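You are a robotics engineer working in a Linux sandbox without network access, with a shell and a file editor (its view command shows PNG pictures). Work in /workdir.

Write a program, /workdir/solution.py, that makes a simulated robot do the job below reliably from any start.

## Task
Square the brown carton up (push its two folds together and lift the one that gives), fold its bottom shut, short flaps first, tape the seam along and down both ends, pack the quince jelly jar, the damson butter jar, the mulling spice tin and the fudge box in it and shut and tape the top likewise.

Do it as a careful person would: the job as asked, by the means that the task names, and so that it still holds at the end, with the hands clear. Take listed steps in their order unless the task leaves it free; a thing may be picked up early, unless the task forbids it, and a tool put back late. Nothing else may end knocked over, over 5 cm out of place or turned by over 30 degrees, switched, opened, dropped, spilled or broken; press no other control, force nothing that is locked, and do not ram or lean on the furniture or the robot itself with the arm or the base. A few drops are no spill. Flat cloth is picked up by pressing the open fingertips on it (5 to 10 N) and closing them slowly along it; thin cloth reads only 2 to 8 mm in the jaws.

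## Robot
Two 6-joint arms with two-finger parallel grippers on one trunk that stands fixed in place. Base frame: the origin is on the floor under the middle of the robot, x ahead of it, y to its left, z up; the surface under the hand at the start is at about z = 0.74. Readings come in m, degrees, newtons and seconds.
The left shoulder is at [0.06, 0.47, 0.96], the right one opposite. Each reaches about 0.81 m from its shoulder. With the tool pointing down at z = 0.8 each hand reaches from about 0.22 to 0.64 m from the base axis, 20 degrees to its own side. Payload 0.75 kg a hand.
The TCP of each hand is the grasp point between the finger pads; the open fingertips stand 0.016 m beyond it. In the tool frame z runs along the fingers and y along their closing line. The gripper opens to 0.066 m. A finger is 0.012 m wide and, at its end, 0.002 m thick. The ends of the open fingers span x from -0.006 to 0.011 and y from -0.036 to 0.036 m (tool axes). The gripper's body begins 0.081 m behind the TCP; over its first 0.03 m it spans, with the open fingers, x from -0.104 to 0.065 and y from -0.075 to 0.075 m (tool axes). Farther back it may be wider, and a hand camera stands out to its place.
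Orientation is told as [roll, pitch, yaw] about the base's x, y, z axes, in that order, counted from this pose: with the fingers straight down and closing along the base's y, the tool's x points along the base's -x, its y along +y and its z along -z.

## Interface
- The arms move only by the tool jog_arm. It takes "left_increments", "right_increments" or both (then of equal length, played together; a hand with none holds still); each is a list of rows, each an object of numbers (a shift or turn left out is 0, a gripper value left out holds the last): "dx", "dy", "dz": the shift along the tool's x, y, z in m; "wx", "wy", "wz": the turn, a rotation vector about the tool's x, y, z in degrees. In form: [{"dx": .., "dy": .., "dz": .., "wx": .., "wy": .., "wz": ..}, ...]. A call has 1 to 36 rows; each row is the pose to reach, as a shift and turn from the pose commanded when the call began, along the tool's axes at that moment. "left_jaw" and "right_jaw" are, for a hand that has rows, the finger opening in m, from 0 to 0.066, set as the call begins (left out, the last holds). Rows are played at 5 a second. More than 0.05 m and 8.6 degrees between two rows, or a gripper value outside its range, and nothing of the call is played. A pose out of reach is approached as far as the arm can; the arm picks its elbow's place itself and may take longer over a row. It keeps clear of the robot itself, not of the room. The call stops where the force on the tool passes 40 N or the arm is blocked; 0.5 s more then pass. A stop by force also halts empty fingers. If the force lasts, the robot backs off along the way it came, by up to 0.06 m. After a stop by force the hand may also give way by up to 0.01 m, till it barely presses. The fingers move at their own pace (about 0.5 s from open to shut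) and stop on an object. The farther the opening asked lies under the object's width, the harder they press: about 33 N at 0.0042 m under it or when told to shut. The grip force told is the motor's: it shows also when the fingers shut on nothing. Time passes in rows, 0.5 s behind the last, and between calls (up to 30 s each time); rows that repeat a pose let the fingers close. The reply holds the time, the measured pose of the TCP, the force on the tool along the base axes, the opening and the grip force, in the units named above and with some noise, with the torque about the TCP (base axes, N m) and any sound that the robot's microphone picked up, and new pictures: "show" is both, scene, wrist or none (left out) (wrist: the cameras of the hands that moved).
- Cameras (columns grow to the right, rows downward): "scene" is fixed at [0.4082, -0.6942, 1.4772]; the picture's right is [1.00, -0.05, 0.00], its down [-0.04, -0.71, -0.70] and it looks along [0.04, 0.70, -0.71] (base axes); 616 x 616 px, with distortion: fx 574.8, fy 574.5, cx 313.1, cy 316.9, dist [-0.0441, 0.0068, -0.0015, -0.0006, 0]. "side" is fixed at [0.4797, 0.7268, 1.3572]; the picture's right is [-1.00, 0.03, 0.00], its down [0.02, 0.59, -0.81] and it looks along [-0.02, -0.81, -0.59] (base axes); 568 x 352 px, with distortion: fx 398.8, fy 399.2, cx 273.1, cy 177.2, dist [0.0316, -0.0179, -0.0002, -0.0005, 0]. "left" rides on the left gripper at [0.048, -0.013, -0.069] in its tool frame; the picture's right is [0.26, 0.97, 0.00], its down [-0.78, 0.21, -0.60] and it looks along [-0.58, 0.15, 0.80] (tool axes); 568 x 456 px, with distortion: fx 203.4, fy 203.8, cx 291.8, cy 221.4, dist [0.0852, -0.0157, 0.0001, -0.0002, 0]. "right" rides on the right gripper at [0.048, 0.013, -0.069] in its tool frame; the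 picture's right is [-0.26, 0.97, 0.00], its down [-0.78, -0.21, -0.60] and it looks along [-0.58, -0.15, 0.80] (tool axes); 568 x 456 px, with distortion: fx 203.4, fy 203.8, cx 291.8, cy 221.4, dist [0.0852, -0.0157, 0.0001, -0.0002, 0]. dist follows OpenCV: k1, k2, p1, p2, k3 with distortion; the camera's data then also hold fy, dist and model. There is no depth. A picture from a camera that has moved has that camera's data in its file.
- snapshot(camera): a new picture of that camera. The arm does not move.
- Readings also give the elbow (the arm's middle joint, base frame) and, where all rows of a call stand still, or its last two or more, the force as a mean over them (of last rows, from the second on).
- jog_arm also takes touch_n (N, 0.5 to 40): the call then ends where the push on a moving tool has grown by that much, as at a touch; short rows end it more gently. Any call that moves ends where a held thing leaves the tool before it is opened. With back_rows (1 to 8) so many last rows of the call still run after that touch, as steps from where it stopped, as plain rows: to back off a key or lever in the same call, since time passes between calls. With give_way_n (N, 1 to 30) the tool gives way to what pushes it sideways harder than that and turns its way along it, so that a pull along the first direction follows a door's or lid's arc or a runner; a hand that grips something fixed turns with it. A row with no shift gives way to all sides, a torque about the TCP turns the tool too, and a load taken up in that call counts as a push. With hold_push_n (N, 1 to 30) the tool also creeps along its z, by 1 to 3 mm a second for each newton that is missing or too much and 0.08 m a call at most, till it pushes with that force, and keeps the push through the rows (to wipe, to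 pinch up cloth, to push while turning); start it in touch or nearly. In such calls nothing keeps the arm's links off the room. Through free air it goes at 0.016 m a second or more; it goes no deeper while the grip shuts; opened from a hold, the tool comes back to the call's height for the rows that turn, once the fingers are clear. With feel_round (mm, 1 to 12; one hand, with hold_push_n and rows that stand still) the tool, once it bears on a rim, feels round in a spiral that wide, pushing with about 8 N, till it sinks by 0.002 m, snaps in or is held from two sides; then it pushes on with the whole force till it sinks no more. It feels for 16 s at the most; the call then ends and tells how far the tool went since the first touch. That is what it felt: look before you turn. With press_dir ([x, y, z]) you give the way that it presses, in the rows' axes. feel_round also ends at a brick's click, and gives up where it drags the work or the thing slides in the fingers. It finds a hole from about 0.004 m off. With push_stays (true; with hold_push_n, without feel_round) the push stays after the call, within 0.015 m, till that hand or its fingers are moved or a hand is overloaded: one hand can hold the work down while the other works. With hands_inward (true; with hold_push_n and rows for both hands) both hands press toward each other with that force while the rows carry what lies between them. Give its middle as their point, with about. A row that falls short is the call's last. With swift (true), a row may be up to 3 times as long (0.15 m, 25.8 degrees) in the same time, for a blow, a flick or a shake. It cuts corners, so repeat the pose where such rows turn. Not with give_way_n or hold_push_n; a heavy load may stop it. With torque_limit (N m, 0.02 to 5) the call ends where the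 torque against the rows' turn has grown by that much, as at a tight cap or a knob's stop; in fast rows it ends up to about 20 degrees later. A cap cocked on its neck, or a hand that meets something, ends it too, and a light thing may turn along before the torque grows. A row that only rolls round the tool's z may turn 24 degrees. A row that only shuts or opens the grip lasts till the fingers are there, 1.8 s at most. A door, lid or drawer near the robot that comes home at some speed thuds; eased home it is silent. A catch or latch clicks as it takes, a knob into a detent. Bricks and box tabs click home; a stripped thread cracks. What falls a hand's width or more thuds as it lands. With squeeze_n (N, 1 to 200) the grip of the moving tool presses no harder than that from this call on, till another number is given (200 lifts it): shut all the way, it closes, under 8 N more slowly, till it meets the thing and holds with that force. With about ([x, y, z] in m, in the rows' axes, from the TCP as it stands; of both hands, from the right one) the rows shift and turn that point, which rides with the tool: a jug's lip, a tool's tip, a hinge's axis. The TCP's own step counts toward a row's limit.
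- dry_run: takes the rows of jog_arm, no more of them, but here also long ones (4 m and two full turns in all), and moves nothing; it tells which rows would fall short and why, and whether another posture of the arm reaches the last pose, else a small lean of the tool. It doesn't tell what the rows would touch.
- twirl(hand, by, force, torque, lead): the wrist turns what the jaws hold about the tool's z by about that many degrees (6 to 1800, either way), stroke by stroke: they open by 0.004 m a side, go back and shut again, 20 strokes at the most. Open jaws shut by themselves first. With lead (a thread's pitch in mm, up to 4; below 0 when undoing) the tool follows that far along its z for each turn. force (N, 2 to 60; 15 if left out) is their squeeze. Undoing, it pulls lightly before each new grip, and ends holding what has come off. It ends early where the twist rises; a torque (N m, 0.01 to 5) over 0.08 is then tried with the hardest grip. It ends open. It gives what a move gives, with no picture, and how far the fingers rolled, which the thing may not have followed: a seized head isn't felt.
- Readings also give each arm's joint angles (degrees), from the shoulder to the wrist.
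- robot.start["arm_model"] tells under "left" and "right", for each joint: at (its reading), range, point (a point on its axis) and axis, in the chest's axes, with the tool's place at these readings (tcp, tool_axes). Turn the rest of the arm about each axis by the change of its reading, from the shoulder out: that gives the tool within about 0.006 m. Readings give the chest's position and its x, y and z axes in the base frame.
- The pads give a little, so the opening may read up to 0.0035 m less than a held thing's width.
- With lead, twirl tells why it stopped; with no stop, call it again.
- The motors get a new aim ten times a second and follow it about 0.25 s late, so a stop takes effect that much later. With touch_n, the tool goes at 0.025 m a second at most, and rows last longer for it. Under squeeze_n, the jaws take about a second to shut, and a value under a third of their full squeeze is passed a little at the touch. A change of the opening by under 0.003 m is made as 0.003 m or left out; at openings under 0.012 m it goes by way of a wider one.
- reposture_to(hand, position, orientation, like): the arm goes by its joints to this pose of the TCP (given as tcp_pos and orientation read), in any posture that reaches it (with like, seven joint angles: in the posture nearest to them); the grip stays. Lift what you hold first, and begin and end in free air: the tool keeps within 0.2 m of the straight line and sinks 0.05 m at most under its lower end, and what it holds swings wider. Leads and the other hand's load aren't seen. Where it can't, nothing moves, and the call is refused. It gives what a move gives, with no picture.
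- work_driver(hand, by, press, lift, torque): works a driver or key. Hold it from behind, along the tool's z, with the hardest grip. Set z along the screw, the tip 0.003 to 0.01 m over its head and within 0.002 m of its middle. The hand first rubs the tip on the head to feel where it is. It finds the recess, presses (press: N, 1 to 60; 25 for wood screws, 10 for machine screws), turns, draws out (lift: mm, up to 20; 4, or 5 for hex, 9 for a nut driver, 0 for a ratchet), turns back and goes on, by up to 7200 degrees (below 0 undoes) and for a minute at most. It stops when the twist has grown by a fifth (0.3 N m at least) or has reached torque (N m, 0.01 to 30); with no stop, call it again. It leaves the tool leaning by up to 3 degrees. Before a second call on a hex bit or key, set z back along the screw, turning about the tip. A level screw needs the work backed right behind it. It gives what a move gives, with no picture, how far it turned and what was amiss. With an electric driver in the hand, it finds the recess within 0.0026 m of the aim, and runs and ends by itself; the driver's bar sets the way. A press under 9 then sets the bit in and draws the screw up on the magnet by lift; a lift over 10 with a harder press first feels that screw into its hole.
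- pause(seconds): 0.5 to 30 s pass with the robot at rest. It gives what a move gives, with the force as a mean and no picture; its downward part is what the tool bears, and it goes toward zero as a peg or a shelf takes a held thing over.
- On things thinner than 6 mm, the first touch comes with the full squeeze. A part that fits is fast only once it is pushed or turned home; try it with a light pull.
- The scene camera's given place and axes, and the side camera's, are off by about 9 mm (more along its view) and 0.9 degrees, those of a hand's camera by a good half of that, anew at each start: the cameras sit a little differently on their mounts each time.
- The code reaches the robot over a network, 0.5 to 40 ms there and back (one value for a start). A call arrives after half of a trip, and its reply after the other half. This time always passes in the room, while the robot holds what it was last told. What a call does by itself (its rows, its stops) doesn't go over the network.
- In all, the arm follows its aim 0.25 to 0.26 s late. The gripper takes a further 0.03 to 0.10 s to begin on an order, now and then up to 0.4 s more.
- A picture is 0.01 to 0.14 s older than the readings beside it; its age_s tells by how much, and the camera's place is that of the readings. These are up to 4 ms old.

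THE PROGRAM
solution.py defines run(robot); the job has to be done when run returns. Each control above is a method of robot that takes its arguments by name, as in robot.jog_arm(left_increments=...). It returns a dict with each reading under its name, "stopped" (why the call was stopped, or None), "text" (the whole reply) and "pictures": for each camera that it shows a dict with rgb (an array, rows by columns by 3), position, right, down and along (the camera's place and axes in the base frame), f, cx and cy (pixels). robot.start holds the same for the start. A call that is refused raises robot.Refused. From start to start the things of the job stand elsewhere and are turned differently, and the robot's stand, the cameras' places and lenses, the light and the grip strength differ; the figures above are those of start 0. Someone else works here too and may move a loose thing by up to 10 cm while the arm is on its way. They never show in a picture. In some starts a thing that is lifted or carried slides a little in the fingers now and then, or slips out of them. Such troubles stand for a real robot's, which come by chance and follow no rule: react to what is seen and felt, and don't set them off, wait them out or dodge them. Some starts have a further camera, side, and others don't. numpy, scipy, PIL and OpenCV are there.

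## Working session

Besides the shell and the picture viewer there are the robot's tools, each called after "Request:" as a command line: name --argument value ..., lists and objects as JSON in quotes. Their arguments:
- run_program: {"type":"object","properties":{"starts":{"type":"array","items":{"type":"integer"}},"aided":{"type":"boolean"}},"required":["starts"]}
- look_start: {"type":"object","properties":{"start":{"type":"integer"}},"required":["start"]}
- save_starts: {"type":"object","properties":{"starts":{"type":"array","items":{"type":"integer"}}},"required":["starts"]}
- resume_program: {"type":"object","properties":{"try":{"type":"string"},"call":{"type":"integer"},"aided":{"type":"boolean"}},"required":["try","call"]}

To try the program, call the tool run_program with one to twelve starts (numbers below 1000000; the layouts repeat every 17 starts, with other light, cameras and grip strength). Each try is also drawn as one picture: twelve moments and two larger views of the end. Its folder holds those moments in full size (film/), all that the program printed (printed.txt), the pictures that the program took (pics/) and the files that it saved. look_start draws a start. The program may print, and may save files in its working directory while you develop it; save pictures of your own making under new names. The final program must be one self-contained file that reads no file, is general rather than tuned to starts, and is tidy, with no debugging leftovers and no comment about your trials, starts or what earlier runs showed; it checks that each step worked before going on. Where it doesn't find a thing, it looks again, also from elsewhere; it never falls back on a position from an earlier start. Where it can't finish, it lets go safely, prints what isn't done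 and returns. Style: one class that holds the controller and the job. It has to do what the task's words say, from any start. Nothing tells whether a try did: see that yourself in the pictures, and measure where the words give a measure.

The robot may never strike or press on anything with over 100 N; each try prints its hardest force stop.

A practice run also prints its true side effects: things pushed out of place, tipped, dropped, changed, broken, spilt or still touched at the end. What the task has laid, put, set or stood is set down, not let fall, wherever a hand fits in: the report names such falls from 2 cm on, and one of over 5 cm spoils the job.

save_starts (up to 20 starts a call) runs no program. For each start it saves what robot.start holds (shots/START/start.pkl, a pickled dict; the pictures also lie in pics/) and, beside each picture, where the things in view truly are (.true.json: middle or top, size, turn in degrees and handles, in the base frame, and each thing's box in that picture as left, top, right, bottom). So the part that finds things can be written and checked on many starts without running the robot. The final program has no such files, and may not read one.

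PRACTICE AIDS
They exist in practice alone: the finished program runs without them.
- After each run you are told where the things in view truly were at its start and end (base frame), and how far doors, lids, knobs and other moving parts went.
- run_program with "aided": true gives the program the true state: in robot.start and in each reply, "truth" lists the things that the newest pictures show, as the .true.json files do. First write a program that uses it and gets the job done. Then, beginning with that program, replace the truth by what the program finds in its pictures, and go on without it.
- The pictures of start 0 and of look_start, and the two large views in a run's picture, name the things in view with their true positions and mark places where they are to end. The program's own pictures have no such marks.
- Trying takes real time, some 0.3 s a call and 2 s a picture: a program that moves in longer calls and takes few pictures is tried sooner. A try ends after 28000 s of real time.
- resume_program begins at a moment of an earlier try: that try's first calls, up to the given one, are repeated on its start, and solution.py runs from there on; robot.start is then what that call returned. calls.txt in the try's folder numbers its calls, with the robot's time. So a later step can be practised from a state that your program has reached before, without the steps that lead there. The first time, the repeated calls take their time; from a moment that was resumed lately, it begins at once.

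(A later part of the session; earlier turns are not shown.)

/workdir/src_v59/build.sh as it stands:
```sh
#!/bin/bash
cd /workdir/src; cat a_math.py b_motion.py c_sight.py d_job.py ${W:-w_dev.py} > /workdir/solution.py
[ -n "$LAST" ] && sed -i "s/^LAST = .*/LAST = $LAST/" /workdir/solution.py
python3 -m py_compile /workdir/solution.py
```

```bash
cd /workdir/src; cat a_math.py b_motion.py
```

```text
"""Erects a flat carton, tapes its bottom, packs four goods in it and tapes its top.

A pose is a pair (point between the fingertips, tool axes). The standing carton's own
coordinates are a along the seam, b to the left of it and h up from the rim.
"""
from itertools import product

import cv2
import numpy as np
from scipy.ndimage import gaussian_filter1d, maximum_filter1d
from scipy.optimize import minimize
from scipy.spatial.distance import pdist
from scipy.spatial.transform import Rotation

HANDS = ('left', 'right')
TABLE = 0.74

# Arms
SHOULDER = {'left': np.array([0.06, 0.47, 0.96]), 'right': np.array([0.06, -0.47, 0.96])}
JOINT_SIGN = {'left': np.array([-1, 1, 1, -1, 1, -1]), 'right': np.ones(6)}
JOINT_RANGE = np.array([[-175, 175], [-104, 70], [2, 178], [-175, 175], [-105, 126], [-175, 175]])
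JOINT_SLACK = np.array([0, 0, 0, 5, 3, 9])
UPPER_ARM, ELBOW_OFFSET, FOREARM, WRIST_TO_TIP, TCP_TO_TIP = 0.3, 0.05955, 0.3, 0.2157, 0.016
TOOL_DOWN = np.diag([-1.0, 1.0, -1.0])
OPEN = 0.066

# Carton, between the middles of its walls
HALF_LONG, HALF_WIDE, WALL, FLAP = 0.1118, 0.0767, 0.101, 0.076
RIM_UPSIDE_DOWN, RIM_UPRIGHT, FLOOR = TABLE + 0.176, TABLE + 0.105, TABLE + 0.008
FAR, LEFT, NEAR, RIGHT = range(4)

# Goods: width in the jaws and height
GOODS = {'fudge box': (0.052, 0.036), 'spice tin': (0.052, 0.05),
         'quince jar': (0.054, 0.072), 'damson jar': (0.054, 0.072)}
GRIP_DEPTH = {'fudge box': 0.014, 'spice tin': 0.014, 'quince jar': 0.018, 'damson jar': 0.018}
BOARD = TABLE + 0.008

# Tape gun: u runs from the handle to the head, v across it, w up as it lies
GUN_MIDDLE_HEIGHT = TABLE + 0.029
GUN_GRIP = np.array([-0.05, -0.0165, -0.006])
GUN_ROLLER = np.array([0.1415, -0.05, 0.0])
GUN_DROOP = 48
GUN_SEAT = np.array([0.006, 0.001, 0.0035, 0, 0, 0])
GUN_WEIGHT_CENTRE = np.array([0.06, -0.02, 0.04])

# What the eyes estimate: the carton, and for each camera its mount's error, its wobble and its arm's joint errors
CAMERAS = ('scene', 'side', 'left', 'right')
X, Y, TURN, SHEAR, LIFT, TIP_A, TIP_B, FLAPS = *range(7), slice(7, 11)
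MOUNT, WOBBLE, JOINTS = ({name: slice(first + 18 * k, first + 18 * k + 6) for k, name in enumerate(CAMERAS)} for first in (11, 17, 23))
STATE_SIZE = 11 + 18 * len(CAMERAS)


def vec(*values):
    return np.array(values, float)


def cos(angle):
    return np.cos(np.radians(angle))


def sin(angle):
    return np.sin(np.radians(angle))


def rot_x(angle):
    return np.array([[1, 0, 0], [0, cos(angle), -sin(angle)], [0, sin(angle), cos(angle)]])


def rot_y(angle):
    return np.array([[cos(angle), 0, sin(angle)], [0, 1, 0], [-sin(angle), 0, cos(angle)]])


def rot_z(angle):
    return np.array([[cos(angle), -sin(angle), 0], [sin(angle), cos(angle), 0], [0, 0, 1]])


def from_rotvec(turn):
    return Rotation.from_rotvec(turn, degrees=True).as_matrix()


def to_rotvec(axes):
    return Rotation.from_matrix(axes).as_rotvec(degrees=True)


def aim(azimuth, tilt, spin=0):
    """Tool axes with the fingers tilted from straight down toward an azimuth, spun about themselves."""
    return rot_z(azimuth) @ rot_y(180 - tilt) @ rot_z(spin)


def lean(azimuth, tilt, axes):
    """The tool axes with the fingertips swung toward an azimuth."""
    return rot_z(azimuth) @ rot_y(-tilt) @ rot_z(-azimuth) @ axes


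def raised(pose, height):
    return pose[0] + vec(0, 0, height), pose[1]


def sweep(first, last, step=10):
    return np.linspace(first, last, int(np.ceil(abs(last - first) / step)) + 1)


def arm_chain(hand, joints):
    """The elbow, the wrist, the fingertip pose and the six joint axes."""
    q = joints * JOINT_SIGN[hand]
    waist = rot_z(q[0])
    elbow = SHOULDER[hand] + waist @ rot_y(q[1]) @ vec(ELBOW_OFFSET, 0, UPPER_ARM)
    forearm = waist @ rot_y(q[1] + q[2])
    wrist = elbow + FOREARM * forearm[:, 2]
    rolled = forearm @ rot_z(q[3])
    tool = rolled @ rot_y(q[4]) @ rot_z(q[5])
    axes = np.array([vec(0, 0, 1), waist[:, 1], waist[:, 1], forearm[:, 2], rolled[:, 1], tool[:, 2]])
    return elbow, wrist, (wrist + WRIST_TO_TIP * tool[:, 2], tool), axes * JOINT_SIGN[hand][:, None]


def forward(hand, joints):
    return arm_chain(hand, joints)[2]


def corrected(hand, joints, errors, pose):
    """A pose that rides with the tool, after the joints have turned on by the errors."""
    before, after = forward(hand, joints), forward(hand, joints + errors)
    turn = after[1] @ before[1].T
    return after[0] + turn @ (pose[0] - before[0]), turn @ pose[1]


def inverse(hand, pose, near=None):
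    """Joint angles for a pose, nearest to `near` or else with the wrist bent down; None out of reach."""
    wrist = pose[0] - WRIST_TO_TIP * pose[1][:, 2] - SHOULDER[hand]
    out, reach = np.hypot(wrist[0], wrist[1]), np.linalg.norm(wrist)
    upper, offset = np.hypot(ELBOW_OFFSET, UPPER_ARM), np.arctan2(ELBOW_OFFSET, UPPER_ARM)
    if not 0.05 < reach < upper + FOREARM:
        return None
    lift = np.arccos((upper ** 2 + reach ** 2 - FOREARM ** 2) / (2 * upper * reach))
    bend = np.arccos((upper ** 2 + FOREARM ** 2 - reach ** 2) / (2 * upper * FOREARM))
    arm = np.degrees([np.arctan2(wrist[1], wrist[0]), np.arctan2(out, wrist[2]) - lift - offset,
                      np.pi - bend + offset])
    m = (rot_z(arm[0]) @ rot_y(arm[1] + arm[2])).T @ pose[1]
    options = [np.r_[arm, np.degrees([np.arctan2(s * m[1, 2], s * m[0, 2]), s * np.arccos(np.clip(m[2, 2], -1, 1)),
                                      np.arctan2(s * m[2, 1], -s * m[2, 0])])] * JOINT_SIGN[hand] for s in (1, -1)]
    joints = options[0] if near is None else near + min(((q - near + 180) % 360 - 180 for q in options), key=np.linalg.norm)
    return joints if np.all(np.abs(joints - np.clip(joints, *JOINT_RANGE.T)) <= JOINT_SLACK) else None


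def gun_in_hand(seat):
    """The gun's middle and axes in the tool's, when it sits shifted and turned by `seat` from the aimed grip."""
    axes = (rot_y(-GUN_DROOP) @ TOOL_DOWN @ rot_z(180)).T @ from_rotvec(seat[3:])
    return vec(0, 0, -TCP_TO_TIP) + axes @ (seat[:3] - GUN_GRIP), axes


def friction_lag(hand, joints, sense, with_gun):
    """How far each joint trails its command after turning in the given sense (-1 to 1)."""
    elbow, wrist, (point, tool), axes = arm_chain(hand, joints)
    levers = point + tool @ GUN_WEIGHT_CENTRE - np.array([SHOULDER[hand], SHOULDER[hand], elbow, wrist, wrist, wrist])
    sag = np.sum(axes * np.cross(levers, vec(0, 0, -9.81)), axis=1) * vec(0, 0.15 - 0.1 * sense[1], 0.04, 0.65, 0.35, 1.0)
    elbow, wrist = elbow - SHOULDER[hand], wrist - SHOULDER[hand]
    outward = vec(wrist[0], wrist[1], 0) / np.hypot(wrist[0], wrist[1])
    load = 9.81 * (0.775 * elbow + 1.275 * wrist + 0.063 * tool[:, 2]) @ outward
    rising = vec(-0.12, -0.55 + 0.12 * load, 0, -0.2, -0.22, -0.2)
    falling = vec(0.12, 0.4 + 0.25 * load, 0.8, 0.2, 0.22, 0.2)
    return (rising + falling) / 2 + (rising - falling) / 2 * sense + with_gun * sag


class CartonPacker:
    """The controller of both arms, the eyes and the job."""

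    def __init__(self, robot):
        self.robot = robot
        self.reading = robot.start
        self.init_sight()
        self.joints = {hand: self.read_joints(hand) for hand in HANDS}
        self.goal = {hand: self.pose(hand) for hand in HANDS}
        self.sent = dict(self.goal)
        self.sense = {hand: np.zeros(6) for hand in HANDS}
        self.held = {hand: None for hand in HANDS}
        self.gun_lifted = False
        self.sounds = []

    # ---------------------------------------------------------------- moving

    def call(self, control, **arguments):
        reply = getattr(self.robot, control)(**arguments)
        self.reading = {**self.reading, 'stopped': None, **reply}
        for line in reply.get('text', '').splitlines():
            if line.startswith('heard:'):
                self.sounds += [sound.strip() for sound in line[6:].split(',')]
        return reply

    def read_pose(self, hand):
        axes = Rotation.from_euler('xyz', self.reading[hand + '_orientation'], degrees=True).as_matrix() @ TOOL_DOWN
        return np.array(self.reading[hand + '_tcp_pos']) + TCP_TO_TIP * axes[:, 2], axes

    def read_joints(self, hand):
        return np.delete(np.array(self.reading[hand + '_joint angles'], float), 2)

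    def true_joints(self, hand):
        return self.read_joints(hand) + self.state[JOINTS[hand]]

    def pose(self, hand):
        """The pose as read, put right by what the cameras have told of the joints' errors."""
        return corrected(hand, self.read_joints(hand), self.state[JOINTS[hand]], self.read_pose(hand))

    def lag(self, hand):
        """How far the fingertips are held off their goal."""
        return self.pose(hand)[0] - self.goal[hand][0]

    def width(self, hand):
        return self.reading[hand + '_grip_width']

    def reach(self, hand, pose, near):
        joints = inverse(hand, pose, near)
        if joints is None:
            raise RuntimeError(f'a place is out of the {hand} arm\'s reach')
        return joints

    def straight_path(self, hand, poses, step):
        path, (point, axes) = [], self.goal[hand]
        for end_point, end_axes in poses:
            turn = to_rotvec(axes.T @ end_axes)
            count = max(1, int(np.ceil(max(np.linalg.norm(end_point - point) / step, np.linalg.norm(turn) / 6.2))))
            path += [(point + (end_point - point) * part, axes @ from_rotvec(turn * part))
                     for part in np.arange(1, count + 1) / count]
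            point, axes = end_point, end_axes
        return path

    def swinging_path(self, hand, poses, step):
        """Straight lines for the fingertips on which the tool turns evenly by the joints, for long ways."""
        path, point, joints, parts = [], self.goal[hand][0], self.joints[hand], np.linspace(0, 1, 31)
        for pose in poses:
            change, shift = self.reach(hand, pose, None) - joints, pose[0] - point
            samples = [forward(hand, joints + change * part)[1] for part in parts]
            rows = np.cumsum([0] + [max(np.linalg.norm(shift) / 30 / step, np.abs(change).max() / 30 / 12,
                                        np.linalg.norm(to_rotvec(a.T @ b)) / 6.5) for a, b in zip(samples, samples[1:])])
            count = max(1, int(np.ceil(rows[-1])))
            path += [(point + shift * part, forward(hand, joints + change * part)[1])
                     for part in np.interp(np.arange(1, count + 1) / count * rows[-1], rows, parts)]
            point, joints = pose[0], joints + change
        return path

    def commands(self, hand, path):
        """For each pose of a path: the pose to send, the joint angles and their sense of turning."""
        joints, sense, result = self.joints[hand], self.sense[hand], []
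        for pose in path:
            following = self.reach(hand, pose, joints)
            sense = np.clip(sense + (following - joints) / 0.25, -1, 1)
            joints = following
            errors = self.state[JOINTS[hand]] + friction_lag(hand, joints, sense, self.gun_lifted and hand == 'right')
            result.append((forward(hand, np.clip(joints - errors, *(JOINT_RANGE + vec(0.5, -0.5)).T)), joints, sense))
        return result

    def row(self, hand, pose):
        point, axes = self.sent[hand]
        shift = axes.T @ (pose[0] - point - TCP_TO_TIP * (pose[1][:, 2] - axes[:, 2]))
        return dict(zip(('dx', 'dy', 'dz', 'wx', 'wy', 'wz'), map(float, [*shift, *to_rotvec(axes.T @ pose[1])])))

    def plan(self, targets, step, hold, swing):
        """Paths of equal length for the hands and their commands, in rows that are short enough."""
        draw = self.swinging_path if swing else self.straight_path
        paths = {hand: draw(hand, poses if isinstance(poses, list) else [poses], step) for hand, poses in targets.items()}
        count = max(map(len, paths.values())) + hold
        paths = {hand: path + path[-1:] * (count - len(path)) for hand, path in paths.items()}
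        planned = {hand: self.commands(hand, path) for hand, path in paths.items()}
        longest = max(np.linalg.norm(np.diff([self.sent[hand][0]] + [command[0][0] for command in commands], axis=0), axis=1).max()
                      for hand, commands in planned.items())
        return self.plan(targets, 0.75 * step, hold, swing) if longest > 0.046 and step > 0.008 else (paths, planned, count)

    def move(self, step=0.028, hold=0, swing=False, left=None, right=None, **orders):
        """Takes the hands through a pose or a list of poses."""
        targets = {hand: poses for hand, poses in zip(HANDS, (left, right)) if poses is not None}
        paths, planned, count = self.plan(targets, step, hold, swing)
        done = 0
        while done < count:
            rows = {hand + '_increments': [self.row(hand, command[0]) for command in commands[done:done + 36]]
                    for hand, commands in planned.items()}
            stop = self.call('jog_arm', **rows, **orders).get('stopped')
            if stop:
                self.after_stop(stop, [hand for hand in HANDS if hand not in paths])
                done = min(done + int(stop.split('row ')[1].split()[0]), count - 1)
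                return self.move(step, **{hand: path[done:] for hand, path in paths.items()})
            done = min(done + 36, count)
            for hand, path in paths.items():
                self.sent[hand], self.joints[hand], self.sense[hand] = planned[hand][done - 1]
                self.goal[hand] = path[done - 1]
                if np.abs(self.true_joints(hand) - self.joints[hand]).max() > 45:
                    self.joints[hand] = self.true_joints(hand)

    def after_stop(self, stop, idle):
        """A stop slackens both arms: an idle one presses again. Only letting go of a flap is no trouble."""
        goals = dict(self.goal)
        for hand in HANDS:
            self.sent[hand], self.goal[hand] = self.read_pose(hand), self.pose(hand)
            self.joints[hand] = self.true_joints(hand)
        culprit = 'left' if 'left hand' in stop else 'right'
        for hand in idle:
            if hand != culprit:
                self.move(**{hand: goals[hand]})
        if 'held thing left' not in stop:
            raise RuntimeError(f'the {culprit} arm was blocked')
        if self.held[culprit]:
            name, self.held[culprit], self.gun_lifted = self.held[culprit], None, False
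            raise RuntimeError(f'the {name} slipped out of the fingers')

    def repose(self, hand, pose):
        """Goes to a pose from any posture, which also tells exactly what the arm is commanded."""
        self.joints[hand] = self.reach(hand, pose, None)
        point, axes = self.sent[hand] = self.commands(hand, [pose])[0][0]
        self.goal[hand] = pose
        self.call('reposture_to', hand=hand, position=(point - TCP_TO_TIP * axes[:, 2]).tolist(),
                  orientation=Rotation.from_matrix(axes @ TOOL_DOWN).as_euler('xyz', degrees=True).tolist(),
                  like=np.insert(self.joints[hand], 2, 0).tolist())

    def grip(self, hand, opening, hold=2, **options):
        self.move(hold=hold, **{hand: self.goal[hand], hand + '_jaw': opening}, **options)

    def take(self, hand, name, least, most, **options):
        """Shuts the jaws and checks that something of the right width is in them."""
        self.grip(hand, 0.0, **options)
        if not least < self.width(hand) < most:
            raise RuntimeError(f'the {name} is not in the jaws')
        self.held[hand] = name

    def release(self, hand, opening, **options):
        self.held[hand] = None
        self.grip(hand, opening, **options)

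    def feel(self, steps, tries):
        """Steps each hand by its given shift until it no longer follows."""
        ways = {hand: shift / np.linalg.norm(shift) for hand, shift in steps.items()}
        history = {hand: [] for hand in steps}
        for _ in range(tries):
            for hand, way in list(ways.items()):
                history[hand].append((-self.lag(hand) @ way, -way @ self.reading[hand + '_wrist_force']))
                lag, force = history[hand][-1] - np.min(history[hand][-4:], axis=0)
                if lag > 0.006 or (lag > 0.0025 and force > 9 and history[hand][-1][1] > 14):
                    del ways[hand]
            if not ways:
                return True
            self.move(**{hand: (self.goal[hand][0] + steps[hand], self.goal[hand][1]) for hand in ways})
        return False
```

```bash
cd /workdir/src; cat c_sight.py
```

```text
    # ---------------------------------------------------------------- seeing

    def init_sight(self):
        self.cameras = [name for name in CAMERAS if name in self.robot.start['pictures']]
        self.state, self.doubt = np.zeros(STATE_SIZE), first_doubt()
        self.rng = np.random.default_rng(0)
        self.centre, self.turn, self.skew, self.rim, self.flaps = None, 0.0, 3.3 - 90, None, np.zeros(4)
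        self.flap_doubt, self.agreement = np.ones(4), None
        self.goods, self.gun, self.gun_seat, self.gun_drift = {}, None, GUN_SEAT, 0.0

    def view_of(self, name, picture):
        view = {**prepare(picture), 'name': name}
        if name in HANDS:
            view.update(joints=self.read_joints(name), tool=self.read_pose(name))
        return view

    def shoot(self, *names):
        return [self.view_of(name, self.call('snapshot', camera=name)['pictures'][name]) for name in names if name in self.cameras]

    def camera(self, view, state=None):
        """Where a view's camera truly is."""
        name, state = view['name'], self.state if state is None else state
        error, (place, axes) = state[MOUNT[name]] + state[WOBBLE[name]], view['camera']
        camera = place + axes @ error[:3], axes @ from_rotvec(error[3:])
        return corrected(name, view['joints'], state[JOINTS[name]], camera) if name in HANDS else camera

    def believe(self, state, doubt):
        """Takes over a new estimate; the hands' goals stay where the hands are."""
        for hand in HANDS:
            change = state[JOINTS[hand]] - self.state[JOINTS[hand]]
            self.goal[hand] = corrected(hand, self.joints[hand], change, self.goal[hand])
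            self.joints[hand] = self.joints[hand] + change
        self.state, self.doubt = state, doubt

    def calibrate_mount(self, views):
        """Finds how a hand's camera sits from the tips of its open fingers, which stay dark in all its views."""
        view, bright = views[0], np.max([view['rgb'].max(axis=2) for view in views], axis=0)
        part, (point, axes) = MOUNT[view['name']], view['tool']
        tips = point + (np.array([[0.0096, 0.0332, -0.001], [0.0096, 0.047, -0.031], [-0.004, 0.0322, -0.001]])
                        * np.array([[[1, 1, 1]], [[1, -1, 1]]])) @ axes.T

        def pixels(error):
            place, axes = view['camera']
            return project(view, (place + axes @ error[:3], axes @ from_rotvec(error[3:])), tips)[0]

        corners, contrasts = zip(*[find_corner(bright, finger) for finger in pixels(np.zeros(6))])
        error, prior = np.zeros(6), self.doubt[part, part]
        for _ in range(3):
            miss = (corners - pixels(error)[:, 0]).ravel()
            gain = np.array([(pixels(error + nudge) - pixels(error))[:, 0].ravel() / 1e-4 for nudge in 1e-4 * np.eye(6)]).T
            weight = prior @ gain.T @ np.linalg.inv(gain @ prior @ gain.T + 0.8 ** 2 * np.eye(4))
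            error = weight @ (miss + gain @ error)
        if min(contrasts) > 50 and np.abs(miss).max() < 2.2:
            self.state[part], self.doubt[part, part] = error, prior - weight @ gain @ prior

    def plates(self, state):
        """The carton's walls and flaps in the base frame."""
        shear, axes = state[SHEAR], rot_z(state[TURN]) @ rot_x(state[TIP_A]) @ rot_y(state[TIP_B])
        if self.rim is None:
            plates = carton_plates(shear, np.zeros(4), np.zeros(4)) + vec(HALF_WIDE * sin(shear), HALF_WIDE * cos(shear), WALL / 2)
            return vec(state[X], state[Y], TABLE + 0.002 + state[LIFT]) + plates[..., [2, 0, 1]] @ axes.T
        plates = carton_plates(shear, state[FLAPS], np.full(4, 90.0 if self.rim == RIM_UPRIGHT else 0.0))
        if self.rim == RIM_UPRIGHT:
            plates[2::3, :, 2] += 0.04  # a false floor, as the goods hide the inside that high
        return vec(state[X], state[Y], self.rim + state[LIFT]) + plates @ axes.T

    def telling_pieces(self, state):
        """Which edge pieces show in pictures: not the floor's, and not those of a shut seam."""
        telling = np.ones((4, 3, len(OUTLINE)), bool)
        telling[:, 2] = self.rim != RIM_UPRIGHT
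        telling[state[FLAPS] > 80, 1, 10:17] = False
        return telling.ravel()

    def measure(self, views, state, root, wide):
        """The carton's visible edge pieces: their shifts per standard deviation, edge odds, noise and views."""
        plates, nudges = self.plates(state), np.sqrt(np.sum(root ** 2, axis=1)) * 0.01 + 1e-9
        middles = edge_pieces(plates)[:, :2].mean(axis=1)
        moved = {k: edge_pieces(self.plates(state + nudges * (np.arange(STATE_SIZE) == k)))[:, :2].mean(axis=1) for k in range(11)}
        found = []
        for view in views:
            camera, name = self.camera(view, state), view['name']
            pixels, depth, seen = pieces_in_view(view, camera, edge_pieces(plates, camera[0]), plates, 50 if wide else 0)
            seen &= self.telling_pieces(state)
            if seen.sum() < 4:
                continue
            here, shifts = project(view, camera, middles[seen])[0], np.zeros((STATE_SIZE, seen.sum(), 2))
            for k, points in moved.items():
                shifts[k] = (project(view, camera, points[seen])[0] - here) / nudges[k]
            for k in [*np.r_[MOUNT[name]], *(np.r_[JOINTS[name]] if name in HANDS else ())]:
                nudged = self.camera(view, state + nudges * (np.arange(STATE_SIZE) == k))
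                shifts[k] = (project(view, nudged, middles[seen])[0] - here) / nudges[k]
            shifts[WOBBLE[name]] = shifts[MOUNT[name]]
            found.append((view, pixels[seen], np.einsum('kmc,kz->mcz', shifts, root), depth[seen]))
        if not found:
            return None
        spread = max(np.median(np.linalg.norm(shifts, axis=(1, 2))) for _, _, shifts, _ in found)
        parts = []
        for view, pixels, shifts, depth in found:
            across, odds = edge_odds(view, pixels, int(np.clip(2.5 * spread, 24, 90)) if wide else 24)
            parts.append((np.einsum('mc,mcz->mz', across, shifts), odds, 1.6 * np.hypot(1.2, 0.0015 * view['focal'][0] / depth),
                          np.full(len(depth), CAMERAS.index(view['name']))))
        return [np.concatenate(column) for column in zip(*parts)]

    def scan_flaps(self, views, state):
        """The angle at which each upper flap's outline fits best."""
        angles, plates, spread, found = np.arange(-75, 121, 3.0), self.plates(state), self.flap_doubt, []
        trials = np.array([self.plates(np.r_[state[:7], np.full(4, angle), state[11:]])[1::3] for angle in angles])
        for side in range(4):
            near = np.abs(angles - self.flaps[side]) < 4 * spread[side] + 3
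            scores = -((angles[near] - self.flaps[side]) / spread[side]) ** 2
            for view in views:
                camera = self.camera(view, state)
                pieces = edge_pieces(trials[near, side], camera[0])
                pixels, _, seen = pieces_in_view(view, camera, pieces, np.delete(plates, 1 + 3 * side, axis=0), 0)
                piece = np.arange(len(seen)) % len(OUTLINE)
                seen &= piece >= 7
                if seen.any():
                    odds = gaussian_filter1d(edge_odds(view, pixels[seen], 14)[1], 2.2, axis=1)[:, 14]
                    taped = (np.repeat(angles[near], len(OUTLINE)) > 80) & (piece >= 10) & (piece < 17)
                    odds = np.where(taped[seen], np.maximum(odds, 1.3), odds)
                    scores += 0.7 * np.bincount(np.flatnonzero(seen) // len(OUTLINE), np.log(odds), len(scores))
            found.append(angles[near][np.argmax(scores)])
        return np.array(found)

    def fit_carton(self, views, state, doubt):
        """Fits the carton's edges in the views: the new state and covariance, and how well each camera agrees."""
        values, ways = np.linalg.eigh(doubt)
        root = (ways * np.sqrt(np.maximum(values, 0)))[:, values > 1e-12]
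        z = np.zeros(root.shape[1])
        for stage, width in enumerate((1, 0.35, 0, 0)):
            if stage == 2 and self.flap_doubt.max() > 4:
                now = state + root @ z
                state = np.r_[state[:7], state[FLAPS] + self.scan_flaps(views, now) - now[FLAPS], state[11:]]
            measured = self.measure(views, state + root @ z, root, width == 1)
            if measured is None:
                return state, doubt, np.zeros(len(CAMERAS))
            gain, odds, noise, cameras = measured
            step = width * best_shift(width * gain, odds, self.rng) if width else 0 * z
            for blur in (2.5, 2.0, 1.6):
                targets, sure = nearest_edges(odds, gain @ step, blur)
                weighted = gain.T * sure / noise ** 2
                information = np.eye(len(z)) + weighted @ gain
                step = np.linalg.solve(information, weighted @ targets - z)
            z = z + step
        agreement = np.log(pick(gaussian_filter1d(odds, 1.6, axis=1), gain @ step))
        return state + root @ z, root @ np.linalg.solve(information, root.T), np.bincount(cameras, agreement, len(CAMERAS))

    def expectation(self, spread, still=False):
        """The state and covariance before a look; spread is that of the carton's place, turn and shear."""
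        state, doubt = self.state.copy(), self.doubt.copy()
        state[:11] = *self.centre, self.turn, self.skew, 0, 0, 0, *self.flaps
        fresh = np.zeros(STATE_SIZE)
        fresh[:11] = spread[0], spread[0], spread[1], spread[2], 0.0012, 0.5, 0.5, *np.minimum(self.flap_doubt, 14)
        for name in CAMERAS:
            state[WOBBLE[name]], fresh[WOBBLE[name]] = 0, np.repeat((0.001, 0.3) if name in HANDS else (0.0006, 0.04), 3)
        kept = (fresh == 0) | (still & (np.arange(STATE_SIZE) < 4))
        return state, doubt * np.outer(kept, kept) + np.diag(fresh ** 2)

    def fit_one_by_one(self, views, state, doubt):
        """Fits the fixed cameras' views first and then each hand's, leaving out those that do not agree."""
        total = np.zeros(len(CAMERAS))
        for group in [[view for view in views if view['name'] not in HANDS]] + [[view] for view in views if view['name'] in HANDS]:
            *fitted, agreement = self.fit_carton(group, state, doubt)
            total += agreement
            if agreement.sum() > 18:
                state, doubt = fitted
        return state, doubt, total

    def expect(self, side, angle, doubt):
        self.flaps[side], self.flap_doubt[side] = angle, doubt

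    def see_carton(self, shift=0.012, turn=5, shear=2.5, views=None, still=False, search=False):
        """Finds the carton near where it is expected, and learns the cameras' and the arms' errors from it."""
        def attempt(fit, widen, centre):
            state, doubt = self.expectation(widen * vec(shift, turn, shear), still and widen == 1)
            return *fit(views, np.r_[centre, state[2:]], doubt), fit

        views, fits, methods = views or self.shoot(*CAMERAS), [], (self.fit_carton, self.fit_one_by_one)
        trials = [(fit, widen, self.centre) for widen in (1, 2.5) for fit in methods]
        trials += [(methods[1], 2.5, self.centre + 0.07 * vec(cos(angle), sin(angle))) for angle in range(30, 360, 60) if search]
        enough = 70 if self.rim or not search else 75 * len(views) if self.arms_known(views) else np.inf
        for trial in trials:
            fits.append(attempt(*trial))
            state, doubt, agreement, fit = max(fits, key=lambda fitted: fitted[2].sum())
            if agreement.sum() > enough and agreement.min() > -8 and (len(fits) > 1 or self.arms_known(views)):
                break
        if np.linalg.norm(state[:2] - self.centre) > 2.5 * shift or enough == np.inf:
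            centred = attempt(fit, 2.5, state[:2])
            if centred[2].sum() > 0.9 * agreement.sum():
                state, doubt, agreement, _ = centred
        self.agreement = agreement
        if agreement.sum() < 35:
            return False
        self.believe(state, doubt)
        self.centre, self.turn, self.skew, self.flaps = state[:2].copy(), state[TURN], state[SHEAR], state[FLAPS].copy()
        return True

    def arms_known(self, views):
        return all(np.trace(self.doubt[JOINTS[view['name']], JOINTS[view['name']]]) < 3 for view in views)

    def look_twice(self, see, name):
        """Where a thing is not seen, the hands that are clear of the work step up and back, and look again."""
        if see():
            return
        clear = {hand: goal for hand, goal in self.goal.items() if goal[0][2] > (self.rim or TABLE) + 0.05}
        if clear:
            self.move(**{hand: (point + vec(-0.02, 0, 0.04), axes) for hand, (point, axes) in clear.items()})
        found = see()
        if clear:
            self.move(**clear)
        if not found:
            raise RuntimeError(f'the {name} is not to be seen')

    def find_carton(self, **spread):
        self.look_twice(lambda: self.see_carton(search=True, **spread), 'carton')

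    def locate(self, views, name, near, reach, yaws, cell):
        """The few places within reach of `near` where a thing's top fits the views best, as (score, place, yaw)."""
        size = int(max(np.linalg.norm(outline, axis=1).max() for _, outline, _ in SHAPES[name]) / cell + 0.008 / cell)
        half, fields = round(reach / cell), []
        for height, _, colour in SHAPES[name]:
            total, weight = 0, 0.05
            for view in views:
                rgb, known = plan_view(view, self.camera(view), vec(*near, height), (half + size) * cell, cell)
                known = known[..., None] * (1 if view['name'] in HANDS else 0.3)
                edges = edge_field(np.log(cv2.GaussianBlur(rgb, (0, 0), 0.8) + 14), 0.04 * cell / 0.001)
                total, weight = total + np.dstack([tints(rgb, view['wood'])[colour], edges]) * known, weight + known
            fields.append(np.float32(total / weight))
        scores = np.array([np.mean([cv2.matchTemplate(field, template(outline @ rot_z(yaw)[:2, :2].T, size, cell), cv2.TM_CCORR)
                                    for field, (_, outline, _) in zip(fields, SHAPES[name])], axis=0) for yaw in yaws])
        places, found = near + cell * np.mgrid[-half:half + 1, -half:half + 1].T, []
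        for _ in range(5):
            best = np.unravel_index(np.argmax(scores), scores.shape)
            found.append((scores[best], places[best[1:]], yaws[best[0]]))
            scores[:, np.linalg.norm(places - places[best[1:]], axis=2) < 0.03] = 0
        return found

    def refine(self, views, name, place, yaw):
        """The best fit close to a place, in the hands' views alone."""
        yaws = yaw + np.arange(-7.5, 8, 1.5) if name in YAWS else [0.0]
        return self.locate([view for view in views if view['name'] in HANDS], name, place, 0.012, yaws, 0.001)[0]

    def match_goods(self, views, names, near, reach):
        """Finds the goods together, as each takes a place of its own."""
        def worth(choice):
            gaps = pdist(np.array([place for _, place, _ in choice]))
            stayed = [name in self.goods and np.linalg.norm(place - self.goods[name][0]) < 0.015
                      for name, (_, place, _) in zip(names, choice)]
            return sum(score for score, _, _ in choice) + 0.25 * sum(stayed) - 9 * np.sum(gaps < 0.045) - 0.15 * np.sum(gaps > 0.17)

        options = [self.locate(views, name, near, reach, YAWS.get(name, [0.0]), 0.002) for name in names]
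        return dict(zip(names, max(product(*options), key=worth)))

    def see_goods(self, views):
        found = self.match_goods(views + self.shoot('left', 'scene', 'side'), list(GOODS), self.flat(0.03, 0.39, 0)[:2], 0.24)
        self.goods = {name: (place, yaw) for name, (score, place, yaw) in found.items() if score > 0.5}
        return len(self.goods) == len(GOODS)

    def see_good(self, name):
        """Finds the thing that the left hand is over."""
        views, middle = self.shoot('left', 'scene', 'side'), np.mean([place for place, _ in self.goods.values()], axis=0)
        found = self.match_goods(views, list(self.goods), middle, 0.18)
        self.goods.update({other: (place, yaw) for other, (score, place, yaw) in found.items() if score > 0.9})
        score, place, yaw = self.refine(views, name, *found[name][1:])
        seen = score > (0.5 if name == 'fudge box' else 0.9)
        if seen:
            self.goods[name] = place, yaw
        return seen

    def see_gun(self, near, reach):
        views = self.shoot('right', 'scene')
        score, place, yaw = self.refine(views, 'tape gun', *self.locate(views, 'tape gun', near, reach, YAWS['tape gun'], 0.003)[0][1:])
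        if score > 0.7:
            self.gun = vec(*place, GUN_MIDDLE_HEIGHT), yaw
        return score > 0.7

    def see_gun_in_hand(self):
        """Finds how the gun sits in the jaws, from its red parts in the hand's own picture."""
        view, spread = self.shoot('right')[0], vec(0.004, 0.001, 0.002, 1, 1.5, 1)
        rgb, camera, (point, axes) = view['rgb'][:230], self.camera(view), self.pose('right')
        red = tints(rgb, view['wood'])['red'] - 0.5 * above(rgb.max(axis=2), 25, 20)

        def cost(z):
            middle, gun = gun_in_hand(GUN_SEAT + z * spread)
            mask = np.zeros(red.shape, np.uint8)
            for part in GUN_RED_PARTS:
                pixels = project(view, camera, point + (middle + part @ gun.T) @ axes.T)[0]
                cv2.fillConvexPoly(mask, cv2.convexHull(np.int32(16 * pixels)), 1, cv2.LINE_8, 4)
            return np.sum(np.log(1 + z ** 2)) - np.sum(red[mask > 0]) / 60

        best = min((minimize(cost, np.zeros(6), method='Nelder-Mead', options={
            'initial_simplex': np.r_[np.zeros((1, 6)), size * np.eye(6)], 'maxfev': 600, 'xatol': 0.02, 'fatol': 0.05})
            for size in (2, -3)), key=lambda result: result.fun)
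        self.gun_seat = GUN_SEAT + best.x * spread
        if best.fun > -25:
            raise RuntimeError('the tape gun is not seen in the jaws')
```

```bash
cd /workdir/src; cat w_dev.py build.sh; cat ../dev/lg.sh; ls ../dev
```

```text
# ======================================================================== development wrapper
import glob, os, pickle, time, traceback


def rpy_of(axes):
    return Rotation.from_matrix(axes @ TOOL_DOWN).as_euler('xyz', degrees=True)


def true_standing(T):
    c = T['brown carton']; A = (c['yaw'] + 90) % 180 - 90; P = {'front': np.array(c['centre'][:2])}
    for k in ('left', 'right', 'back'):
        for n, f in ((k + ' wall', 'centre'), (k + ' bottom flap', 'pivot'), (k + ' top flap', 'pivot')):
            if n in T: P[k] = np.array(T[n][f][:2]); break
    if 'back' in P: m = (P['front'] + P['back']) / 2
    elif 'left' in P and 'right' in P: m = (P['left'] + P['right']) / 2
    else: m = np.array(T['inside']['top'][:2])
    d = rot_z(-A)[:2, :2] @ (P['front'] - m); skew = np.degrees(np.arctan(d[0] / d[1]))
    flaps = {}
    for n, t in T.items():
        if 'flap' in n and t['pivot'][2] > c['centre'][2]:
            d = rot_z(-A)[:2, :2] @ (np.array(t['pivot'][:2]) - m)
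            flaps[(FAR if d[0] > 0 else NEAR) if n.split()[0] in ('left', 'right') else (LEFT if d[1] > 0 else RIGHT)] = t['now']
    return m, A, skew, flaps


def true_opening(T):
    return T['left wall']['now'] if 'left wall' in T else T['right wall']['now'] if 'right wall' in T else 180 - T['back wall']['now'] if 'back wall' in T else np.nan


def true_roller(T, centre, turn, rim):
    t = T.get('red tape gun')
    if not t or 'handles' not in t: return None
    M = rot_z(turn); d = M.T @ (vec(*t['handles'][0]) - vec(*t['centre'])); c = M.T @ (vec(*t['centre']) - vec(*centre, rim))
    lam = np.degrees(np.arctan2(-d[0], d[2]) - np.arctan2(.0165, .093)); side = t['tilt'] - 90
    z = -.1415 * cos(lam) - .05 * sin(lam)
    return c + vec(.1415 * sin(lam) - .05 * cos(lam), -z * sin(side), z * cos(side)), lam, side


TRUE_NAME = {'fudge box': 'fudge box', 'spice tin': 'mulling spice tin', 'quince jar': 'quince jelly jar', 'damson jar': 'damson butter jar'}


class Logged(CartonPacker):
    KEEP = ('robot', 'out', 'log', 'reading', 'began', 'looks', 'T')

    def __init__(self, robot):
        self.n = 0; self.out = open('out.txt', 'w'); self.log = []; self.looks = []; self.began = time.time(); self.T = {}; self.first = 0
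        self.note_truth(robot.start)
        super().__init__(robot)
        if robot.start['time'] > 0:
            key = self.key(robot.start)
            best = (1e9,)
            for f in sorted(glob.glob('/workdir/runs/*/states.pkl'))[::-1]:
                for k, v in pickle.load(open(f, 'rb')).items():
                    d = np.abs(np.subtract(k, key)); d = max(d[0] * 0.002, d[1:].max())
                    if d < best[0]: best = (d, f, v)
            if best[0] > 0.006: raise SystemExit('no state for ' + str(key))
            self.__dict__.update(best[2]); self.say('resumed', best[:2], self.first)

    @staticmethod
    def key(r): return (round(r['time'], 1), *r['left_tcp_pos'], *r['right_tcp_pos'])

    def say(self, *a): print(*a, file=self.out, flush=True)

    def note_truth(self, reply):
        if 'truth' in reply: self.T = {t['name'].replace('brown carton ', ''): t for t in reply['truth']}

    def truth_text(self):
        T, o = self.T, ''
        if 'brown carton' in T:
            c = T['brown carton']
            if 60 < c['tilt'] < 120:
                try:
                    m, A, sk, fl = true_standing(T)
                    o += f"S({m[0]*1000:.0f},{m[1]*1000:.0f},{c['centre'][2]*1000:.0f}) A{A:.0f} t{c['tilt']} sk{sk:.0f} " + ' '.join('FLNR'[k] + f'{v:.0f}' for k, v in sorted(fl.items()))
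                except Exception: o += 'S?'
            else: o += f"C({c['centre'][0]*1000:.0f},{c['centre'][1]*1000:.0f},{c['centre'][2]*1000:.0f}) y{c['yaw']:.0f} t{c['tilt']} th{true_opening(T):.0f}"
        return o

    def call(self, control, **arguments):
        reply = super().call(control, **arguments); self.n += 1; self.note_truth(reply)
        self.log.append(dict(n=self.n, control=control, L={k: v for k, v in reply.items() if k != 'pictures'}))
        if control == 'jog_arm': self.pending = [h for h in HANDS if h + '_increments' in arguments]
        return reply

    def move(self, *a, **k):
        import sys
        f = sys._getframe(1)
        while f.f_code.co_name in ('move', 'grip', 'feel', 'take', 'release', 'after_stop', 'carry', 'drag'): f = f.f_back
        n = len(self.sounds)
        try: super().move(*a, **k)
        finally:
            L = self.reading; s = f"[{self.n}] {f.f_code.co_name}:{f.f_lineno} t={L['time']} {self.truth_text()}"
            for h in HANDS:
                if k.get(h) is not None: s += f" |{h[0]} e={np.round(self.lag(h)*1000).astype(int)} F={np.round(L[h+'_wrist_force']).astype(int)} w={L[h+'_grip_width']*1000:.0f}"
            if self.sounds[n:]: s += ' HEARD ' + ','.join(self.sounds[n:])
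            if L.get('stopped'): s += ' STOP ' + L['stopped'][:90]
            self.say(s + self.extra())
            self.log[-1]['goal'] = dict(self.goal); self.log[-1]['at'] = (f.f_code.co_name, f.f_lineno)

    def extra(self):
        s = ''
        if self.gun_lifted and self.T.get('red tape gun', {}).get('tilt', 0) > 65:
            r = true_roller(self.T, self.centre, self.turn, self.rim)
            if r: s += f" roller{np.round(r[0]*1000).astype(int)}/{np.round((self.roller()-r[0])*1000).astype(int)} l{r[1]:.0f} s{r[2]}"
        elif self.T.get('red tape gun', {}).get('tilt', 0) > 1: t = self.T['red tape gun']; s += f" G{t['centre']} y{t['yaw']} t{t['tilt']}"
        for k, n in TRUE_NAME.items():
            t = self.T.get(n)
            if t and (t['foot_top_z'][0] > .7495 or t['tilt'] > 1): s += f" {k[:3]}{np.round(np.array(t['centre'])*1000).astype(int)}t{t['tilt']}"
        return s

    def work(self):
        S = {}; steps = self.steps()
        try:
            for i in range(self.first, min(len(steps), LAST + 1)):
                self.first = i
                if self.n:
                    S[self.key(self.reading)] = pickle.loads(pickle.dumps({k: v for k, v in self.__dict__.items() if k not in self.KEEP}))
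                    pickle.dump(S, open('states.pkl', 'wb'))
                self.say(f'=== {i} {steps[i][0]} call={self.n} t={self.reading["time"]} W={time.time()-self.began:.0f}')
                steps[i][1]()
            self.say('=== END', self.reading['time'])
        except Exception:
            self.say('=== FAILED', traceback.format_exc()[-900:])
            if 'Fake' in str(self.robot): raise
            for c in self.robot.start['pictures']: self.call('snapshot', camera=c)
        finally:
            pickle.dump(self.log, open('log.pkl', 'wb')); pickle.dump(self.looks, open('looks.pkl', 'wb'))


class Watched(Logged):
    """Logs what the eyes find beside the truth, and keeps the looks."""

    def note_truth(self, reply):
        super().note_truth(reply)

    def shoot(self, *names):
        import sys
        f = sys._getframe(1)
        while f.f_code.co_name.split('_')[0] in ('see', 'find', 'look', '<lambda>'): f = f.f_back
        T, pics, views = {}, {}, []
        for c in names:
            if c not in self.cameras: continue
            p = self.call('snapshot', camera=c)['pictures'][c]; T.update(self.T); views.append(self.view_of(c, p))
            pics[c] = {k: v for k, v in p.items() if k != 'rgb'}; pics[c]['sum'] = int(p['rgb'].sum())
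        self.T = T
        self.looks.append(dict(tag=sys._getframe(1).f_code.co_name, at=(f.f_code.co_name, f.f_lineno), step=self.first, n=self.n, T=T, pics=pics, L={k: v for k, v in self.reading.items() if k not in ('pictures', 'truth')},
                               me=pickle.dumps({k: v for k, v in self.__dict__.items() if k not in self.KEEP})))
        return views

    def see_carton(self, *a, **k):
        t = time.process_time(); ok = super().see_carton(*a, **k); i = lambda v: np.round(v).astype(int)
        self.looks[-1].setdefault('calls', []).append((a[:3], {x: y for x, y in k.items() if x != 'views'})); self.looks[-1]['after'] = self.state.copy()
        s = f"   see#{len(self.looks)-1} {'' if ok else 'LOST '}ag{i(self.agreement)} {time.process_time()-t:.1f}s {i(self.centre*1000)} A{self.turn:.0f} sk{self.skew:.0f}" + (f" fl{i(self.flaps)}" if self.rim else '')
        try:
            c = self.T['brown carton']
            if self.rim is None: e = np.r_[(self.centre - c['centre'][:2]) * 1000, self.turn - c['yaw'] - 90, self.skew + 90 - true_opening(self.T)]; fe = ''
            else:
                m, A, sk, fl = true_standing(self.T); e = np.r_[(self.centre - m) * 1000, self.turn - A, self.skew - sk]; fe = i([self.flaps[k] - fl.get(k, self.flaps[k]) for k in range(4)])
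            s += f" ERR{i(e)}{fe}" + (' BAD' if np.abs(e[:2]).max() > 9 or abs(e[2]) > 3 else '') + self.inside_text()
        except Exception: pass
        self.say(s); return ok

    def inside_text(self):
        s = ''
        for k, n in TRUE_NAME.items():
            t = self.T.get(n)
            if t and self.first > 8:
                d = rot_z(-self.turn) @ (vec(*t['centre']) - vec(*self.centre, FLOOR))
                if abs(d[0]) < .12 and abs(d[1]) < .08 and (k == list(GOODS)[min(self.first - 9, 3)] or t['tilt'] or self.first == 13): s += f" {k[:3]}{np.round(d*1000).astype(int)}t{t['tilt']}"
        return s

    def thing_text(self, name, place, yaw):
        t = self.T.get(TRUE_NAME.get(name, 'red tape gun'))
        return f" {name[:3]}{np.round(place[:2]*1000).astype(int)}" + (f"ERR{np.round((place[:2]-t['centre'][:2])*1000).astype(int)}" + (f"{(yaw-t['yaw']+90)%180-90:.0f}" if name in YAWS else '') if t else '')

    def match_goods(self, *a):
        r = super().match_goods(*a)
        if self.first == 0: self.say(f'   goods#{len(self.looks)-1}', *[self.thing_text(n, p, y) + f' {s:.2f}' for n, (s, p, y) in r.items()])
        return r

    def refine(self, views, name, *a):
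        r = super().refine(views, name, *a); self.say(f'   refine#{len(self.looks)-1}', self.thing_text(name, *r[1:]), f'{r[0]:.2f}'); return r

    def see_gun_in_hand(self):
        try: super().see_gun_in_hand()
        finally: self.say(f'   seat#{len(self.looks)-1}', np.round((self.gun_seat - GUN_SEAT) * vec(1e3, 1e3, 1e3, 1, 1, 1)), self.extra())

    def retry(self, action, recover, tries=3):
        def noted():
            import sys
            self.say('   RETRY', sys.exc_info()[1]); recover()
        return super().retry(action, noted, tries)


LAST = 99


def run(robot):
    Watched(robot).work()
#!/bin/bash
cd /workdir/src; cat a_math.py a_eyes.py b_motion.py c_sight.py d_job.py ${W:-w_dev.py} > /workdir/solution.py
[ -n "$LAST" ] && sed -i "s/^LAST = .*/LAST = $LAST/" /workdir/solution.py
python3 -m py_compile /workdir/solution.py
#!/bin/bash
# lg.sh run-glob step [pattern]: the log from that step on
for d in /workdir/runs/$1; do echo "# $(basename $d)"; awk -v a=${2%-*} -v b=${2#*-} '/^=== [0-9]/{on=($2>=a && $2<=b)} on' $d/out.txt | grep -E "${3:-.}" | grep -v -E '^ +(\^|~|self\.|File|try|steps|paths|return|raise)' | sed -E 's/ S\(/(/; s/fold_//; s/_flaps//; s/ t=[0-9.]+//; s/\[ +/[/g; s/  +/ /g; s/-0 /0 /g' | cut -c1-${W:-190}; done
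__pycache__
all.pkl
an1.py
an2.py
an3.py
an4.py
an5.py
an6.py
an7.py
an8.py
apex.py
batch.py
cam.py
col.py
crop.py
data.py
e1.py
e10.py
e11.py
e12.py
e13.py
e14.py
e15.py
e16.py
e17.py
e18.py
e19.py
e2.py
e20.py
e21.py
e22.py
e23.py
e24.py
e25.py
e26.py
e3.py
e4.py
e5.py
e6.py
e7.py
e8.py
e9.py
ey.py
fake.py
first.py
first2.py
fl.py
geo.py
gunfit.py
gunfit2.py
gv.py
hands.pkl
lg.sh
lib0.py
lk.py
mk.sh
mont.py
ov.py
reg.py
reg2.py
rep.pkl
replay.py
replay_all.py
s2.sh
s3.sh
sh.sh
sq.py
st.py
states.pkl
things.py
tv.py
```

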